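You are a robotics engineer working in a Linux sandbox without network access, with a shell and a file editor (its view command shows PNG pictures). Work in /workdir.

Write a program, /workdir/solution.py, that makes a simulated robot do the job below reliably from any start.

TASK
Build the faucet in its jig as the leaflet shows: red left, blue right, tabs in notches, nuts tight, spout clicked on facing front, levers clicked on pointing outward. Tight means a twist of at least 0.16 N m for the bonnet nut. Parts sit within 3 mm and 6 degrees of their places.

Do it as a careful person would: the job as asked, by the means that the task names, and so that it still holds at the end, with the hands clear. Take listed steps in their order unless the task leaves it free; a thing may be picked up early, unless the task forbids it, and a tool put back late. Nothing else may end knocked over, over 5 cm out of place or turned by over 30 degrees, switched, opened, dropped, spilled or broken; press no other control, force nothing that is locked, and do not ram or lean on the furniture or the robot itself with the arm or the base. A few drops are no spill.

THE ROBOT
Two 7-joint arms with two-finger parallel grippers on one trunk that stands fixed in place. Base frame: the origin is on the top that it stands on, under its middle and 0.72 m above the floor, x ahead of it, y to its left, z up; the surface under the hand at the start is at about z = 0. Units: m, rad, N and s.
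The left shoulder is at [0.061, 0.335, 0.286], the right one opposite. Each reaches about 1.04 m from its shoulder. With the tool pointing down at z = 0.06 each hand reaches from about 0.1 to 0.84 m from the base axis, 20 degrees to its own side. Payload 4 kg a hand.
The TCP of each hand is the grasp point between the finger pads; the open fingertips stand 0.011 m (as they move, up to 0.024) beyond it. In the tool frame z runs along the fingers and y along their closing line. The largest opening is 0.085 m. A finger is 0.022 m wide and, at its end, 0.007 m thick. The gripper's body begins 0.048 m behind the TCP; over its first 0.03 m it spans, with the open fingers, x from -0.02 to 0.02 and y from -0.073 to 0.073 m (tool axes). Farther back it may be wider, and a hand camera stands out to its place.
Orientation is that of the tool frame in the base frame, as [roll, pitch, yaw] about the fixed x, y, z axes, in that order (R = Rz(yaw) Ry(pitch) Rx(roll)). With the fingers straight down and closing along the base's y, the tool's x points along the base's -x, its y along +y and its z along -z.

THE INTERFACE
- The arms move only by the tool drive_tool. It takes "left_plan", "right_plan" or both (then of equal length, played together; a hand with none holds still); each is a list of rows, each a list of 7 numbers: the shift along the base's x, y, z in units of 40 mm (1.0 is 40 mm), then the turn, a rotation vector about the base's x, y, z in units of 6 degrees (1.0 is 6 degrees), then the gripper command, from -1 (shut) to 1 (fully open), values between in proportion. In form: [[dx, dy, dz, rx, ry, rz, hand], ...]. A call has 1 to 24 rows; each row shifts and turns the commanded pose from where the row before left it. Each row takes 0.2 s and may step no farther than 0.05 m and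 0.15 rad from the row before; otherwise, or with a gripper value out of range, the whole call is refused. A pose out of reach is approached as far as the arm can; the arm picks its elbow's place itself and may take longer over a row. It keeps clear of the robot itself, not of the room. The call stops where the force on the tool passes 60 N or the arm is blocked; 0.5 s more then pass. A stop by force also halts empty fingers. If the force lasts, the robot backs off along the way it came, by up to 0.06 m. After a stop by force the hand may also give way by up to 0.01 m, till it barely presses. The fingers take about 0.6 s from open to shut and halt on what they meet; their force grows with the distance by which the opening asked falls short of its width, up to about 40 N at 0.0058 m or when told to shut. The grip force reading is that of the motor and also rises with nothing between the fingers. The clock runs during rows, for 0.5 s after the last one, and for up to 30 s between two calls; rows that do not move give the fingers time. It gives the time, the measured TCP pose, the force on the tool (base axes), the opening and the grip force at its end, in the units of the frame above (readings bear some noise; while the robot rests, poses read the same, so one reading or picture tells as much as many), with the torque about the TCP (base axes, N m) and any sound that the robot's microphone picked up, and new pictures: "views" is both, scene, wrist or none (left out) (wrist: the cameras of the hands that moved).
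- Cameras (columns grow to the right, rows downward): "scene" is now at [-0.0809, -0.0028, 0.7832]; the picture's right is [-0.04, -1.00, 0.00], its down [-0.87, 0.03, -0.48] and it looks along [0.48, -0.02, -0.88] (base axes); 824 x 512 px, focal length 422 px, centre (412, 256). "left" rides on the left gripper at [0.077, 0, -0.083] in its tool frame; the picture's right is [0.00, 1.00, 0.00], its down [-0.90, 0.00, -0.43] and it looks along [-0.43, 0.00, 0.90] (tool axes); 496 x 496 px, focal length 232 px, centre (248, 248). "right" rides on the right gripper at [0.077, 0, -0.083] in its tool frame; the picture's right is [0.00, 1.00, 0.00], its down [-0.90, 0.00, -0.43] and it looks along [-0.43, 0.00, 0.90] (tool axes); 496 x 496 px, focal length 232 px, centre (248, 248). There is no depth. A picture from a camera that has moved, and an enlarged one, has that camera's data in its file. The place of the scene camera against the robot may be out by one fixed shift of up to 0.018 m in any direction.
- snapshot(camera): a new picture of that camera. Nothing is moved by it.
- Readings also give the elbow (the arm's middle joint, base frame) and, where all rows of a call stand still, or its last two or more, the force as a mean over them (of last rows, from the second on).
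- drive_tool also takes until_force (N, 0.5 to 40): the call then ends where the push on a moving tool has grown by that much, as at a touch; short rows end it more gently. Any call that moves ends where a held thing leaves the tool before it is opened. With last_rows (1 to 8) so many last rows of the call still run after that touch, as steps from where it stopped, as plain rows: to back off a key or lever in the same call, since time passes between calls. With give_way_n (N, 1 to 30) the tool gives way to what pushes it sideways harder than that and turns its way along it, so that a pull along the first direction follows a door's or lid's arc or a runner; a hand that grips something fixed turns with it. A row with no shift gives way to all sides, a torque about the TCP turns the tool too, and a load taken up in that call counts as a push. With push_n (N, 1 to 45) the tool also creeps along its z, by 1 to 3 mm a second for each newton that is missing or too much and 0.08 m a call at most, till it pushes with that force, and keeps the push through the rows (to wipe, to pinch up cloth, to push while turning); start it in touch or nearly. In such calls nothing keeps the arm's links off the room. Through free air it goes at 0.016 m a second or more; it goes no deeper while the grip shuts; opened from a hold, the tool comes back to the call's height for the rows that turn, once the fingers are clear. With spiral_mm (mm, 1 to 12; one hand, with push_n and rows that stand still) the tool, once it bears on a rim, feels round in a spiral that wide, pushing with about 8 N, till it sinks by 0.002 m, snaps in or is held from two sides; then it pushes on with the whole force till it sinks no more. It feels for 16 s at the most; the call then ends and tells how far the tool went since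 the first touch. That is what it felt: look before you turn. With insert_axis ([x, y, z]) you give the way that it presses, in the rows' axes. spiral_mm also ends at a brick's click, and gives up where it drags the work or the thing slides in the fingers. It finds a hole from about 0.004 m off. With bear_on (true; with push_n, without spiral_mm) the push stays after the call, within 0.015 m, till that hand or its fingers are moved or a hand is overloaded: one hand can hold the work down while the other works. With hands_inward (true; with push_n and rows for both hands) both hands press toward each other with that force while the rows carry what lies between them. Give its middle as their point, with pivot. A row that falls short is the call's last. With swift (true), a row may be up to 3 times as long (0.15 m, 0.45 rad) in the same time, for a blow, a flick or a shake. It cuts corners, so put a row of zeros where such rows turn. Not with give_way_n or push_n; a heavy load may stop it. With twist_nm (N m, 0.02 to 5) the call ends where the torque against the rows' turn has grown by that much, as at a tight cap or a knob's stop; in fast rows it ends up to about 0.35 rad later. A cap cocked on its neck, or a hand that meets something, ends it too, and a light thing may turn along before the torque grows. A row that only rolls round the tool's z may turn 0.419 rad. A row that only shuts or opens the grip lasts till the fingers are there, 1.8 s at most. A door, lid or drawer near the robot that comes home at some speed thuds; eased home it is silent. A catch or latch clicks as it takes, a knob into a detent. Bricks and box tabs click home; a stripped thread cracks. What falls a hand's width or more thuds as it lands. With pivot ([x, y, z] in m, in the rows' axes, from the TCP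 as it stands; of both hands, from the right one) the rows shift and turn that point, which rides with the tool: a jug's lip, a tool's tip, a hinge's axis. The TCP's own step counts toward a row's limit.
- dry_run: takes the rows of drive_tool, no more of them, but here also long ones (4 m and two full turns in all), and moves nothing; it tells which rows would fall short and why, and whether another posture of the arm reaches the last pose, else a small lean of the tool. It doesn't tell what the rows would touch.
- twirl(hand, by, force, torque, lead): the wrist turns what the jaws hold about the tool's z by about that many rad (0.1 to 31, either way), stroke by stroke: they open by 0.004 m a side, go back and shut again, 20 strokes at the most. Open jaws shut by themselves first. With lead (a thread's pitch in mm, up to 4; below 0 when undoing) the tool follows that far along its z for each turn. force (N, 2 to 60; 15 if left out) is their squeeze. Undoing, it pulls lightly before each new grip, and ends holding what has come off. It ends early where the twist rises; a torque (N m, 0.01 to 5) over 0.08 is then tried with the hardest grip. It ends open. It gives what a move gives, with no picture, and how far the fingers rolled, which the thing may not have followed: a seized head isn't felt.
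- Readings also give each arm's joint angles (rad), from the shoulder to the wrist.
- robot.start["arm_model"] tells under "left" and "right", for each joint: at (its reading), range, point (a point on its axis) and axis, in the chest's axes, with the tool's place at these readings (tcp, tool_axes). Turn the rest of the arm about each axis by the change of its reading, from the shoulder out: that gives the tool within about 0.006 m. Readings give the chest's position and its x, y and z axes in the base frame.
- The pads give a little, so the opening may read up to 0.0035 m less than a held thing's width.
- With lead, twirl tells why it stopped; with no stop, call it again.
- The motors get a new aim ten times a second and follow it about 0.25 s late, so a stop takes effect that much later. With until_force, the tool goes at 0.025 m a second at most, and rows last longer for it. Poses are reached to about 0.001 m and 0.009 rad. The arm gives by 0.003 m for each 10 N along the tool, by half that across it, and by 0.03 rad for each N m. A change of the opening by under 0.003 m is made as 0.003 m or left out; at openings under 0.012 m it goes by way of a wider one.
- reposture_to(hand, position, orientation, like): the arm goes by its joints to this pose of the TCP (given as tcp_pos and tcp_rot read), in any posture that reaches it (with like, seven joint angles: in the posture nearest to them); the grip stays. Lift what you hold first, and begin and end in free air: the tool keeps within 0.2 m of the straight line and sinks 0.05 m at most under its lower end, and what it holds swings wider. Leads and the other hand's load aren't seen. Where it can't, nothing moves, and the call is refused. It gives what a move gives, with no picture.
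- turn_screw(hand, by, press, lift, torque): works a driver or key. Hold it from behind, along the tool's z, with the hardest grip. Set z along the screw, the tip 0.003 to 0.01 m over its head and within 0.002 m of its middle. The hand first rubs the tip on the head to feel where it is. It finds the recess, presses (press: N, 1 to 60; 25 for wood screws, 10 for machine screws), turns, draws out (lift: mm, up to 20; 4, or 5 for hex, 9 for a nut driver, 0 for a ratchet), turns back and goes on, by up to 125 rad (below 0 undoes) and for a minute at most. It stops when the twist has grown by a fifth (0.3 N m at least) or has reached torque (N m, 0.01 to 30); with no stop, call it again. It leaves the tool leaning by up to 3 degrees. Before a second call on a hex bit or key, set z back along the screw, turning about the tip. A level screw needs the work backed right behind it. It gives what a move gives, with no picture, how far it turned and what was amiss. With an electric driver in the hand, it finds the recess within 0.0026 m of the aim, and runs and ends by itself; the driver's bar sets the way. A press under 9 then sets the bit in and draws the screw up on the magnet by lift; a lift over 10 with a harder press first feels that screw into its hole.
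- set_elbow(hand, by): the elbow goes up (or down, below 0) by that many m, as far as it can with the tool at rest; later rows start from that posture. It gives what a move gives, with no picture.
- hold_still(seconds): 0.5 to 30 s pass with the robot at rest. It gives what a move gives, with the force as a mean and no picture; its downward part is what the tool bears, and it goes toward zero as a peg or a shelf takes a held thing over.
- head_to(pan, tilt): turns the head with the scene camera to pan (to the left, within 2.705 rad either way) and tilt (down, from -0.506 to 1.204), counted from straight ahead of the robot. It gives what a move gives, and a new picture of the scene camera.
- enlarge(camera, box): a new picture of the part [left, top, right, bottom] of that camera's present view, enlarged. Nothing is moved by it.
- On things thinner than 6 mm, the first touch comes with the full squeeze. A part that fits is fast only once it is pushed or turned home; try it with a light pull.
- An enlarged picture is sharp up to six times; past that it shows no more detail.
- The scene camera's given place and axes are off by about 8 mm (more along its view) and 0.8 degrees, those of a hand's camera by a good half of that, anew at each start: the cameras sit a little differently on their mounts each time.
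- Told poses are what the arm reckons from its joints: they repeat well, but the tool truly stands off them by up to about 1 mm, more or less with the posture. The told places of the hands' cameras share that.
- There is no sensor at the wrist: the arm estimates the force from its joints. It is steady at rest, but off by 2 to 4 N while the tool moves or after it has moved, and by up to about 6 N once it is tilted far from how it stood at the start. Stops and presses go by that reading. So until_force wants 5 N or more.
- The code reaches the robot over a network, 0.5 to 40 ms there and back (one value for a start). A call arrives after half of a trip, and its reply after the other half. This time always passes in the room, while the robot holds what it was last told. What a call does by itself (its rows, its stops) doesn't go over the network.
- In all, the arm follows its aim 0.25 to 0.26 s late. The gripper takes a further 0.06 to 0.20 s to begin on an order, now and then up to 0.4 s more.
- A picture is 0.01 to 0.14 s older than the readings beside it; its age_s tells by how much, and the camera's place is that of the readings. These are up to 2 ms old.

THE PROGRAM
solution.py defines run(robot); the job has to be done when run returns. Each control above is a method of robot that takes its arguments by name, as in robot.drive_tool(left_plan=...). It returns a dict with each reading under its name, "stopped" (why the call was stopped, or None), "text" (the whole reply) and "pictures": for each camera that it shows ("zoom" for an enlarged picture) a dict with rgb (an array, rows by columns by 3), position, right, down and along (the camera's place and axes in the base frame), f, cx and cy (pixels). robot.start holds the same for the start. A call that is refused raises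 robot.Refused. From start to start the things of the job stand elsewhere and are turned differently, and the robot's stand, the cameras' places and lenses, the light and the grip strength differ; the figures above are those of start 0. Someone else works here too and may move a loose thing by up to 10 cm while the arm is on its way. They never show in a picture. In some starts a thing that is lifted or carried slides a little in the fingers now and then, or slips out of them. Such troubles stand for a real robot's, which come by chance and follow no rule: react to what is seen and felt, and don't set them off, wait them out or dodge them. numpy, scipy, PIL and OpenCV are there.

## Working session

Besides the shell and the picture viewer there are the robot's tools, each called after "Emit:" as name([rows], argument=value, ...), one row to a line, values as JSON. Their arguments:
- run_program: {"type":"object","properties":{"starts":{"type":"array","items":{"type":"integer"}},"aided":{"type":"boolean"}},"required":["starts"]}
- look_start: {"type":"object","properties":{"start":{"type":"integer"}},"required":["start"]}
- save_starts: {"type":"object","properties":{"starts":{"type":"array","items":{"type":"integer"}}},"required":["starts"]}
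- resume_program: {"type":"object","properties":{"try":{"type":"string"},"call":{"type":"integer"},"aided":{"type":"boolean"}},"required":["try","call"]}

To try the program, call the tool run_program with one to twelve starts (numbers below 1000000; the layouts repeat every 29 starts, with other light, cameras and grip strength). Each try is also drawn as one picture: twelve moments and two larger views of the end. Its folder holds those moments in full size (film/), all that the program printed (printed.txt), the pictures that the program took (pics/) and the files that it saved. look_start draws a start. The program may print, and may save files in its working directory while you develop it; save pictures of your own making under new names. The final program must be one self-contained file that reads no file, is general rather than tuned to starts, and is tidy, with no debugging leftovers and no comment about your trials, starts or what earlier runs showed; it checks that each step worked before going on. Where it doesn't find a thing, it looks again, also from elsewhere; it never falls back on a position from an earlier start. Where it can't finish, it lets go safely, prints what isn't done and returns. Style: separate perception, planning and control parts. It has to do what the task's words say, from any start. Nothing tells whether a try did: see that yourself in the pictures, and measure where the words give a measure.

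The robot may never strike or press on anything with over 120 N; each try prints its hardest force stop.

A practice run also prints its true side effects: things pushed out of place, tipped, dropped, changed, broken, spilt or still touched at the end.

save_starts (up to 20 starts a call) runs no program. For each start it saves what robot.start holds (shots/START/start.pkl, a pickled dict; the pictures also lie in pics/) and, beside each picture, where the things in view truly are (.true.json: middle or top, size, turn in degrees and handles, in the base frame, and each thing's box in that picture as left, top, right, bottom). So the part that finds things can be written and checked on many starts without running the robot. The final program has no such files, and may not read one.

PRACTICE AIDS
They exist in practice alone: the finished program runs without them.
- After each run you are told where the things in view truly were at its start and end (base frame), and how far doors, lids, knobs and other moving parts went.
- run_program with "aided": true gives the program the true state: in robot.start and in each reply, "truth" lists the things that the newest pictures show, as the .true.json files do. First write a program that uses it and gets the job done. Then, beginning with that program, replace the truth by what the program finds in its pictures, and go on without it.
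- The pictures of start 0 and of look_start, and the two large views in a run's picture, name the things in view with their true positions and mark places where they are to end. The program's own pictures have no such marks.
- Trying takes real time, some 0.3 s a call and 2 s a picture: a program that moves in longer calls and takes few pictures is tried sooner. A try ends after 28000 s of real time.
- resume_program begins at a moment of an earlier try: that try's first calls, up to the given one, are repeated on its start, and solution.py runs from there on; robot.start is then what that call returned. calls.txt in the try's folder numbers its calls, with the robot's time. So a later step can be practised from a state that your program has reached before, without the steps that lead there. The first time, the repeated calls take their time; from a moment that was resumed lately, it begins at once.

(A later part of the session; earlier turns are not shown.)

```bash
cd /workdir; wc -l src/*.py; cat src/a_geometry.py src/b_shapes.py
```

```text
   302 src/a_geometry.py
   269 src/b_shapes.py
   529 src/c_perception.py
   514 src/d_planning.py
   642 src/e_control.py
  2256 total
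"""Assemble a two-handle faucet in its jig.

Lengths are in mm, angles in degrees, poses are 4 x 4 matrices in the base frame.
The parts of this file: geometry, the kit's shapes, perception, planning, control.
"""
import functools
import heapq
import itertools
from dataclasses import dataclass

import cv2
import numpy as np
from scipy.sparse.csgraph import dijkstra
from scipy.spatial.transform import Rotation

cv2.setNumThreads(1)

# ======================================================================================
# Geometry
# ======================================================================================

UP = np.array([0.0, 0.0, 1.0])


def shift(x=0.0, y=0.0, z=0.0):
    pose = np.eye(4)
    pose[:3, 3] = x, y, z
    return pose


def turn(x=0.0, y=0.0, z=0.0):
    """The pose that only rotates, by this rotation vector."""
    pose = np.eye(4)
    pose[:3, :3] = cv2.Rodrigues(np.radians([x, y, z], dtype=float))[0]
    return pose


def inverse(pose):
    return cv2.invert(pose)[1]


def apply(pose, points):
    return np.asarray(points) @ pose[:3, :3].T + pose[:3, 3]


def placed(pose, position):
    """The same attitude at another position."""
    pose = pose.copy()
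    pose[:3, 3] = position
    return pose


def rotation_vector(pose):
    return Rotation.from_matrix(pose[:3, :3]).as_rotvec(degrees=True)


def unit(vectors):
    return vectors / np.maximum(np.linalg.norm(vectors, axis=-1, keepdims=True), 1e-9)


def dot(a, b):
    return np.einsum('...i,...i->...', a, b)


def angle_between(a, b):
    return np.degrees(np.arccos(np.clip(dot(unit(a), unit(b)), -1, 1)))


def heading(vector):
    return np.degrees(np.arctan2(vector[..., 1], vector[..., 0]))


def wrap(angle, period=360.0):
    return (angle + period / 2) % period - period / 2


def ramp(value, zero, one):
    return np.clip((value - zero) / (one - zero), 0, 1)


# Materials, as the cameras tell them apart.
PLAIN, RED, BLUE, BRASS, WHITE, DARK, STEEL, MAT, WOOD = range(9)


class Solid:
    """A profile swept round the z axis: round or with flat sides, and stretched along x.

    The profile lists (radius, z) counterclockwise. A third entry changes the material from
    that corner on. With `half`, only the side y > 0 is there.
    """

    def __init__(self, profile, material=PLAIN, sides=0, stretch=0.0, half=False, step=1.5):
        self.sides, self.stretch, self.half = sides, stretch, half
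        corners, materials = [], []
        for corner in profile:
            material = corner[2] if len(corner) > 2 else material
            corners.append(corner[:2])
            materials.append(material)
        self.corners = np.array(corners, float)
        self._tabulate_distance()
        self._mesh(materials, step)

    def _tabulate_distance(self):
        low, high = self.corners.min(0), self.corners.max(0)
        self.cell = max(0.2, (high - low).max() / 300)
        self.origin = np.array([-2.0, low[1] - 6])
        width, height = ((high + 6 - self.origin) / self.cell).astype(int)
        outline = self.corners - [5, 0] * (self.corners[:, :1] == 0)
        inside = np.zeros((height, width), np.uint8)
        cv2.fillPoly(inside, [np.round((outline - self.origin) / self.cell * 16).astype(np.int32)],
                     1, shift=4)
        depth, gap = (cv2.distanceTransform(m, cv2.DIST_L2, 5) for m in (inside, 1 - inside))
        self.table = (gap - np.maximum(depth - 1, 0)) * self.cell

    def _ring(self, step):
        """Vertices round the axis, as core + radius * mitre."""
        radius = self.corners[:, 0].max()
        count = self.sides or 4 * max(5, round(np.pi * radius / step / 2))
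        angles = (np.arange(count + 1) + 0.5) * 2 * np.pi / count
        if self.half:
            angles = np.linspace(0, np.pi, count // 2 + 1)
        mitre = np.c_[np.cos(angles), np.sin(angles)] / (np.cos(np.pi / count) if self.sides else 1)
        core = np.sign(mitre) * [self.stretch, 0]
        lengths = np.linalg.norm(np.diff(core + radius * mitre, axis=0), axis=1)
        return subdivide(np.c_[core, mitre], np.round(lengths / step))[0]

    def _mesh(self, materials, step):
        corners = self.corners if self.corners[0, 0] == 0 else np.r_[self.corners, self.corners[:1]]
        lengths = np.linalg.norm(np.diff(corners, axis=0), axis=1)
        stations, segment = subdivide(corners, np.round(lengths / step))
        ring = self._ring(step)
        grid = np.zeros((len(stations), len(ring), 3))
        grid[..., :2] = ring[:, :2] + np.maximum(stations[:, 0, None, None], 0.01) * ring[:, 2:]
        grid[..., 2] = stations[:, 1, None]
        self.grid = grid
        self.centres = (grid[1:, 1:] + grid[1:, :-1] + grid[:-1, 1:] + grid[:-1, :-1]) / 4
        self.areas = np.cross(grid[1:, 1:] - grid[:-1, :-1], grid[1:, :-1] - grid[:-1, 1:]) / 2
        self.materials = np.repeat(np.array(materials)[segment, None], len(ring) - 1, axis=1)

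    def edges(self):
        """Mesh edges: middle, vector, and the normal and material of the face on each side."""
        faces = np.dstack([unit(self.areas), self.materials])
        first = int(self.corners[0, 0] == 0)
        groups = [(self.grid[:-1, :-1], self.grid[:-1, 1:], np.roll(faces, 1, 0), np.s_[first:]),
                  (self.grid[:-1, :-1], self.grid[1:, :-1], np.roll(faces, 1, 1), np.s_[:, int(self.half):])]
        rows = np.concatenate([np.dstack([(a + b) / 2, b - a, faces, other])[keep].reshape(-1, 14)
                               for a, b, other, keep in groups])
        return rows[np.abs(rows[:, 6:10] - rows[:, 10:14]).max(1) > 1e-3]

    def distance(self, points):
        """Signed distance of points from the surface."""
        x, y = np.abs(points[:, 0]) - self.stretch, np.abs(points[:, 1])
        if self.sides == 4:
            radius = np.maximum(x, y)
        elif self.sides == 6:
            radius = np.maximum(x, 0.5 * x + 0.866 * y)
        else:
            radius = np.hypot(np.maximum(x, 0), y)
        u, v = (radius - self.origin[0]) / self.cell, (points[:, 2] - self.origin[1]) / self.cell
        height, width = self.table.shape
        uc, vc = np.minimum(u, width - 1), np.clip(v, 0, height - 1)
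        distance = self.table[(vc + 0.5).astype(int), (uc + 0.5).astype(int)]
        distance = distance + np.hypot(u - uc, v - vc) * self.cell
        return np.maximum(distance, -points[:, 1]) if self.half else distance


def subdivide(rows, pieces):
    """Split each step between rows into so many pieces; also tell each piece's step."""
    pieces = np.maximum(pieces, 1).astype(int)
    step = np.repeat(np.arange(len(pieces)), pieces)
    share = np.concatenate([np.arange(n) / n for n in pieces])[:, None]
    return np.r_[rows[step] * (1 - share) + rows[step + 1] * share, rows[-1:]], step


def lathe(profile, material=PLAIN, at=np.eye(4), **options):
    return Solid(profile, material, **options), at


def post(radius, low, high, material=PLAIN, at=np.eye(4), **options):
    return lathe([(0, low), (radius, low), (radius, high), (0, high)], material, at, **options)


def box(x, y, z, material=PLAIN, at=np.eye(4), **options):
    """A box between the given pairs of bounds."""
    half_x, half_y = (x[1] - x[0]) / 2, (y[1] - y[0]) / 2
    frame = at @ shift(np.mean(x), np.mean(y)) @ turn(z=90 * (half_y > half_x))
    return post(min(half_x, half_y), *z, material, frame, sides=4, stretch=abs(half_x - half_y), **options)


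class Shape:
    """Solids joined into one rigid thing."""

    def __init__(self, *pieces):
        self.pieces = pieces
        self.inverses = [inverse(frame) for _, frame in pieces]
        self.clouds = [apply(frame, solid.grid.reshape(-1, 3)) for solid, frame in pieces]
        self.bounds = np.array([[cloud.min(0), cloud.max(0)] for cloud in self.clouds])
        self.low, self.high = self.bounds[:, 0].min(0), self.bounds[:, 1].max(0)
        self.middle = (self.low + self.high) / 2
        self.radius = max(np.linalg.norm(cloud - self.middle, axis=1).max() for cloud in self.clouds)

    def distance(self, points, limit=15.0):
        """Signed distance of points from the surface, up to a limit."""
        result = np.full(len(points), limit)
        x, y, z = np.ascontiguousarray(points.T)
        for (solid, _), back, (low, high) in zip(self.pieces, self.inverses, self.bounds):
            low, high = low - limit, high + limit
            near = np.flatnonzero((x > low[0]) & (x < high[0]) & (y > low[1]) & (y < high[1])
                                  & (z > low[2]) & (z < high[2]))
            if len(near):
                result[near] = np.minimum(result[near], solid.distance(apply(back, points[near])))
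        return result

    def hides(self, points, eye):
        """Which points have some of this shape between them and the eye."""
        rays = unit(eye - points)
        along = dot(self.middle - points, rays)
        half = np.sqrt(np.maximum(self.radius ** 2 - dot(self.middle - points, self.middle - points)
                                  + along ** 2, 0))
        start = np.maximum(along - half, 0) + 0.8
        end = np.minimum(along + half, np.linalg.norm(eye - points, axis=1) - 30)
        hidden = np.zeros(len(points), bool)
        todo = np.flatnonzero(start < end)
        if len(todo):
            count = int(min((end - start)[todo].max() / 2, 40)) + 2
            reach = start[todo, None] + (end - start)[todo, None] * np.linspace(0, 1, count) ** 1.3
            samples = points[todo, None] + reach[..., None] * rays[todo, None]
            hidden[todo] = self.distance(samples.reshape(-1, 3), 0.0).reshape(-1, count).min(1) < -0.3
        return hidden

    def _exposed(self, rows_of, vectors):
        """Rows of all solids (a point, then vectors), less those inside another solid."""
        kept = []
        for index, (solid, frame) in enumerate(self.pieces):
            rows = rows_of(solid)
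            rows[:, :3] = apply(frame, rows[:, :3])
            for k in vectors:
                rows[:, k:k + 3] = rows[:, k:k + 3] @ frame[:3, :3].T
            for other, back in enumerate(self.inverses):
                if other != index:
                    depth = self.pieces[other][0].distance(apply(back, rows[:, :3]))
                    rows = rows[depth > (0.01 if other > index else -0.1)]
            kept.append(rows)
        return np.concatenate(kept)

    def edges(self):
        return self._exposed(Solid.edges, (3, 6, 10))

    def creases(self):
        edges = self.edges
        return (dot(edges[:, 6:9], edges[:, 10:13]) < 0.8) | (edges[:, 9] != edges[:, 13])

    def faces(self):
        """Mesh faces: middle, area vector and material."""
        return self._exposed(lambda s: np.dstack([s.centres, s.areas, s.materials]).reshape(-1, 7), (3,))

    def points(self):
        """Points spread over the surface, some 3 mm apart at least."""
        cloud = np.concatenate(self.clouds)
        return cloud[np.unique(np.round(cloud / 3), axis=0, return_index=True)[1]]


@dataclass(eq=False)
class Thing:
    shape: Shape
    pose: np.ndarray

    @property
    def middle(self):
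        return apply(self.pose, self.shape.middle)

    @property
    def points(self):
        return apply(self.pose, self.shape.points)

    def distance(self, points, limit=15.0):
        return self.shape.distance(apply(inverse(self.pose), points), limit)

    def hides(self, points, eye):
        back = inverse(self.pose)
        return self.shape.hides(apply(back, points), apply(back, eye))


def joined(*things):
    """Things as one rigid thing, in the frame of the first."""
    pose = things[0].pose
    return Thing(Shape(*[(solid, inverse(pose) @ thing.pose @ frame)
                         for thing in things for solid, frame in thing.shape.pieces]), pose)


def lean(pose):
    """How far a frame's z axis is from straight up."""
    return angle_between(pose[:3, 2], UP)


def levelled(pose):
    """The pose turned about its origin till its z axis is straight up."""
    return placed(turn(*unit(np.cross(pose[:3, 2], UP)) * lean(pose)) @ pose, pose[:3, 3])


# ======================================================================================
# The kit and the robot's hand. A part's frame has z up its axis and its origin at its foot.
# ======================================================================================

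MAT_TOP = 12.0
BOARD_HALF = np.array([320.0, 135.0])
JIG = shift(0, -70)                      # the body's frame in the board's; the front is toward -y
HOLDERS = dict(rod=[shift(-220, 45, MAT_TOP)], spout=[shift(-40, 50, MAT_TOP)],
               ring=[shift(-210, y, 20) for y in (-90, -25)],
               lever=[shift(x, -85, MAT_TOP) @ turn(z=90) for x in (225, 285)])
SEAT_X, GUIDE_Y, DECK_TOP = 51.0, 23.0, 64.0
LEVER_ARM = shift(0, 0, 15) @ turn(y=86.5)


def cartridge_shape(colour):
    """The tabs point along x."""
    return Shape(
        lathe([(0, 0), (7.4, 0), (9, 1.6), (9, 13.3, DARK), (9, 14.4, colour), (9, 26.1), (4.35, 26.1, BRASS),
               (4.35, 58), (3.4, 60), (0, 60)], colour, step=1.0),
        box((-11.8, 11.8), (-1.8, 1.8), (21.1, 26.09), colour, step=0.7))


def ring_shape():
    return Shape(lathe([(5.2, 0), (11.65, 0), (11.65, 3.9), (5.2, 3.9)], WHITE, step=1.0))


def nut_shape():
    """Two of the flats face along x."""
    return Shape(lathe([(0, 13), (11, 13), (11, 0), (14.3, 0), (15.5, 1.2), (15.5, 15), (14.2, 16), (0, 16)],
                       BRASS, sides=6),
                 post(5.55, 14, 16.05, DARK, step=1.0))


def bell_shape():
    return Shape(lathe([(0, 40), (18, 36), (21.5, 0), (23.6, 0), (23.6, 3.3), (21.8, 6.3), (21.1, 29), (19.5, 36.7),
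                        (15, 43), (10.7, 46), (6.2, 46, DARK), (0, 46)], STEEL))


def collar_shape():
    return Shape(lathe([(0, 0), (9.1, 0, STEEL), (17.1, 0), (17, 9), (14.3, 13.8), (13.5, 22), (9.1, 22, PLAIN),
                        (9.1, 0.3, DARK), (0, 0.3)], DARK, step=1.2))


def rod_shape():
    return Shape(lathe([(0, 0), (2.2, 0), (2.2, 58.2), (6.8, 63), (6.8, 74), (4.5, 78), (0, 78)], STEEL, step=1.2))


def spout_shape():
    """The arch leads toward x."""
    bend, rise, tube = 45, 82, 10.4
    circle = [(bend + tube * np.cos(a), tube * np.sin(a)) for a in np.arange(28) * np.pi / 14]
    riser = [(tube, rise), (tube - 1.5, rise + 6), (0, rise + 6)]
    return Shape(
        lathe(circle, STEEL, shift(bend, 0, rise) @ turn(x=90), half=True, step=3),
        lathe([(0, 20), (8.6, 20), (8.6, 0), (12, 0), (12, 22), (tube, 23), *riser], STEEL, step=2),
        lathe([(0, 60), (11.7, 60), (11.7, 73), (tube, 74), *riser], STEEL, shift(2 * bend), step=2))


def lever_shape(colour):
    """The arm points along x."""
    return Shape(
        lathe([(0, 12), (4.5, 12), (4.5, 0), (9.8, 0), (11.2, 1.5), (11.2, 20), (9.5, 22.2),
               (7.65, 22.3, colour), (7.6, 22.7), (0, 22.7)], STEEL, step=1.2),
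        lathe([(0, 8), (3.5, 8), (3.5, 12), (5.7, 56.5), (4, 59.2), (0, 59.2)], STEEL, LEVER_ARM, step=1.2))


def body_shape():
    """Its frame lies on the table under the spigot."""
    seat = [(9.9, 63), (12.4, 63), (12.4, 90), (9.9, 90)]
    return Shape(
        lathe([(0, 53), (28, 53), (28, 61), (27, 63.2), (25, DECK_TOP), (0, DECK_TOP)], STEEL,
              stretch=SEAT_X, step=2.5),
        lathe(seat, BRASS, shift(-SEAT_X)), lathe(seat, BRASS, shift(SEAT_X)),
        lathe([(4.7, 63), (8.4, 63), (8.4, 102), (7, 104), (4.7, 104)], BRASS, step=1.2),
        lathe([(2.6, 63), (5, 63), (5, 88), (3.7, 88, DARK), (2.6, 85)], STEEL, shift(0, GUIDE_Y), step=1.2))


def board_shape():
    """Its frame lies on the table under its middle."""
    half = BOARD_HALF[1]
    return Shape(lathe([(0, 0), (half, 0), (half, MAT_TOP), (half - 8, MAT_TOP, MAT), (0, MAT_TOP)], WOOD,
                       sides=4, stretch=BOARD_HALF[0] - half, step=6))


def fixtures_shape():
    """The jig, holders and rests on the board."""
    pieces = [box((-91, 91), (-35, 35), (11, 52), WOOD, JIG, step=4),
              lathe([(3, -1), (8, -1), (8, 22), (3, 22)], WOOD, HOLDERS['rod'][0], step=2),
              post(11.5, -1, 59.5, WOOD, HOLDERS['spout'][0] @ shift(90), step=2)]
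    for at in HOLDERS['ring']:
        pieces += [lathe([(0, -9), (7.5, -9), (7.5, 0), (4, 0), (4, 6.5), (0, 6.5)], WOOD, at),
                   lathe([(9.7, -9), (13.5, -9), (13.5, 1), (9.7, 1)], WOOD, at @ shift(60), step=2)]
    for at in HOLDERS['lever']:
        pieces += [post(3.7, -1, 10, WOOD, at), box((46, 58), (-8, 8), (-1, 12), WOOD, at, step=2)]
    return Shape(*pieces)


def leaflet_shape():
    """The room behind the board in which the leaflet leans."""
    return Shape(box((-340, 340), (0, 40), (-10, 340), at=shift(0, 146) @ turn(x=-35.7), step=40))


def trunk_shape():
    """Drawn tight, since the robot keeps clear of itself on its own."""
    return Shape(post(46, 0, 55, step=10), box((-50, 98), (-22, 22), (74, 113), step=15),
                 box((-120, 42), (-20.5, 20.5), (50, 800), step=40),
                 *[post(50, 0, 330, at=shift(60, y), step=30) for y in (-330, 330)])


def fingertip(opening):
    """How far the fingertips stand beyond the TCP."""
    return 24 - 57 * (1 - np.sqrt(1 - (opening / 114 - 0.103) ** 2))


def link(start, end, half_width):
    """A bar of the gripper between two points (y, z) of the tool frame."""
    y, z = np.subtract(end, start)
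    frame = shift(0, *start) @ turn(x=np.degrees(np.arctan2(-y, z)))
    return box((-half_width, half_width), (-6, 6), (-3, np.hypot(y, z) + 3), at=frame, step=6)


@functools.cache
def palm_pieces():
    return (box((-20, 20), (-25, 25), (-100, -48), step=7), box((-20, 20), (-72, 72), (-92, -68), step=9),
            post(38, -140, -98, step=12), post(48, -370, -140, step=20),
            box((-52, -30), (-15, 15), (-120, -83), step=8), box((65, 99), (-15, 15), (-115, -83), step=8),
            box((35, 80), (-50, 50), (-175, -133), step=12))


@functools.cache
def gripper_shape(opening):
    """The hand with its camera and wrist, in the tool frame."""
    y, tip = opening / 2, fingertip(opening)
    finger = [box((-11, 11), (y, y + 7), (tip - 37.5, tip), step=3),
              box((-8, 8), (y + 7, y + 14), (tip - 40, tip - 6.5), step=4),
              link((y + 10, tip - 42), (y + 27, tip - 46), 15),
              link((y + 27, tip - 46), (64, -76), 15),
              link((y + 8, tip - 45), (13, -80), 20)]
    return Shape(*finger, *[(solid, turn(z=180) @ frame) for solid, frame in finger], *palm_pieces())


def around(count, span=360):
    return np.arange(count) * span / count


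def attitudes(*families):
    """Rotations from (tilt, headings of the tilt, spins about the part's own axis)."""
    return [turn(z=lean) @ turn(y=tilt) @ turn(z=spin)
            for tilt, leans, spins in families for lean in leans for spin in spins]


@dataclass
class Waist:
    """A length of an axis of a part by which the fingers can take it."""
    low: float
    high: float
    width: float
    tip: float                   # where on the axis the fingertips should end
    spins: dict = None           # the turns of the hand about the axis that suit, with their costs; else any
    crosswise: np.ndarray = None  # its frame, where that is not the part's own


@dataclass(eq=False)
class Kind:
    """What is known of a kind of part before it is seen."""
    name: str
    shape: Shape
    colour: int                  # the material that gives it away
    waists: list                 # it is mounted by the first
    rests: list                  # the attitudes that it commonly rests in
    tumbles: list                # further attitudes that it may have after a fall
    pitch: float = 20            # how far the hand may lean from its axis in mounting it
    steadiness: float = 24       # how far askew it may be let go and still settle upright; 0: it can't stand

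    @property
    def holders(self):
        return HOLDERS.get(self.name.split()[-1], [])


def make_kinds():
    upright, inverted = (0, [0], [0]), (180, [0], [0])
    flats = Waist(1, 15, 31, 4, dict.fromkeys(around(6) + 30, 0))
    corners = Waist(1, 15, 35.2, 4, dict.fromkeys(around(6), 3))
    riser = Waist(40, 82, 20.8, 68, {0: 0, 180: 1.5, **{sign * spin: 3 for sign in (1, -1) for spin in range(60, 121, 15)}})
    hub = Waist(2, 20, 22.6, 5, {180: 0, 0: 1, 160: 1.5, -160: 1.5, 20: 2, -20: 2})
    arm = [Waist(low, low + 22, width, low, crosswise=LEVER_ARM) for low, width in ((14, 9.4), (26, 10.6), (37, 11.4))]
    kinds = [
        Kind('ring', ring_shape(), WHITE, [Waist(0, 4, 23.2, -2.5)],
             attitudes(upright), attitudes((25, around(8), [0]), (50, around(12), [0])), pitch=10),
        Kind('nut', nut_shape(), BRASS, [flats, corners],
             attitudes((0, [0], around(5, 60))),
             attitudes((22, around(8), around(3, 60)), (90, around(18), [0]), (180, [0], around(5, 60))),
             pitch=0),
        Kind('bell', bell_shape(), STEEL, [Waist(7, 29, 44.2, 13)],
             attitudes(upright, (12, around(6), [0]), (22, around(12), [0])),
             attitudes((40, around(12), [0]), (94, around(24), [0]), inverted)),
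        Kind('collar', collar_shape(), STEEL, [Waist(0, 9, 34, 2.5)],
             attitudes(upright, (17, around(6), [0]), (32, around(12), [0])),
             attitudes((90, around(24), [0]), (105, around(24), [0]), inverted)),
        Kind('rod', rod_shape(), STEEL, [Waist(63, 74, 13.6, 60)],
             attitudes(upright), attitudes((86, around(48), [0])), pitch=60, steadiness=0),
        Kind('spout', spout_shape(), STEEL, [riser],
             attitudes((0, [0], around(48))), attitudes((90, around(48), [90, -90]), (39, around(48), [0])),
             pitch=60, steadiness=0)]
    for name, colour in (('red', RED), ('blue', BLUE)):
        kinds += [
            Kind(name + ' cartridge', cartridge_shape(colour), colour, [Waist(28, 58, 8.8, 28.5)],
                 attitudes((0, [0], around(12, 180)), (90, around(30), [55, 90, 125])),
                 attitudes((15, around(8), around(4, 180)), (75, around(24), [90]), (105, around(24), [90])),
                 pitch=10, steadiness=4),
            Kind(name + ' lever', lever_shape(colour), colour, [hub, *arm],
                 attitudes(*[(tilt, around(36), [0]) for tilt in (0, 15, 28)]),
                 attitudes((90, around(36), [85, -85]), (180, around(36), [0])))]
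    return {kind.name: kind for kind in kinds}


class Part(Thing):
    def __init__(self, kind, pose):
        super().__init__(kind.shape, pose)
        self.kind = kind
        self.fast = False            # it has clicked on, or has been screwed tight
        self.staged = False          # it has been put down for a better grip
        self.misses = 0              # how often in a row the fingers have failed to take it


class World:
    """Where the things stand, as last seen."""

    def __init__(self):
        self.board, self.fixtures, self.leaflet, self.body, self.trunk = (
            Thing(shape(), np.eye(4))
            for shape in (board_shape, fixtures_shape, leaflet_shape, body_shape, trunk_shape))
        self.loose, self.mounted = [], []
        self.phantoms = []           # parts that seemed to show from afar, but not from close by
        self.put_board(np.eye(4))

    def put_board(self, pose, with_body=True):
        self.board.pose = self.fixtures.pose = self.leaflet.pose = pose
        if with_body:
            self.body.pose = pose @ JIG

    def put_body(self, pose):
        change = pose @ inverse(self.body.pose)
        for thing in [self.body, *self.mounted]:
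            thing.pose = change @ thing.pose

    def things(self, but=None):
        """All that stands on the table or the board."""
        things = [self.fixtures, self.body, self.leaflet, self.trunk, *self.mounted, *self.loose]
        return [thing for thing in things if thing is not but]

    def is_on_post(self, pose):
        """Whether a part in this pose would be on a seat, the spigot or the rod's guide."""
        foot = apply(inverse(self.body.pose), pose[:3, 3])
        posts = np.array([(-SEAT_X, 0), (SEAT_X, 0), (0, 0), (0, GUIDE_Y)])
        return lean(pose) < 15 and foot[2] > DECK_TOP - 5 and np.linalg.norm(posts - foot[:2], axis=1).min() < 6

    def floor(self, points, margin=1.0):
        """The height of the table or the board under these points."""
        local = apply(inverse(self.board.pose), points)
        return MAT_TOP * (np.abs(local[..., :2]) < BOARD_HALF + margin).all(-1)

    def resting(self, shape, attitude, place):
        """The pose of a shape in that attitude with its middle over a place, and standing on the floor."""
        pose = placed(attitude, np.r_[place[:2], 0] - attitude[:3, :3] @ shape.middle)
        points = apply(pose, shape.points)
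        return shift(z=np.max(self.floor(points) - points[:, 2])) @ pose
```

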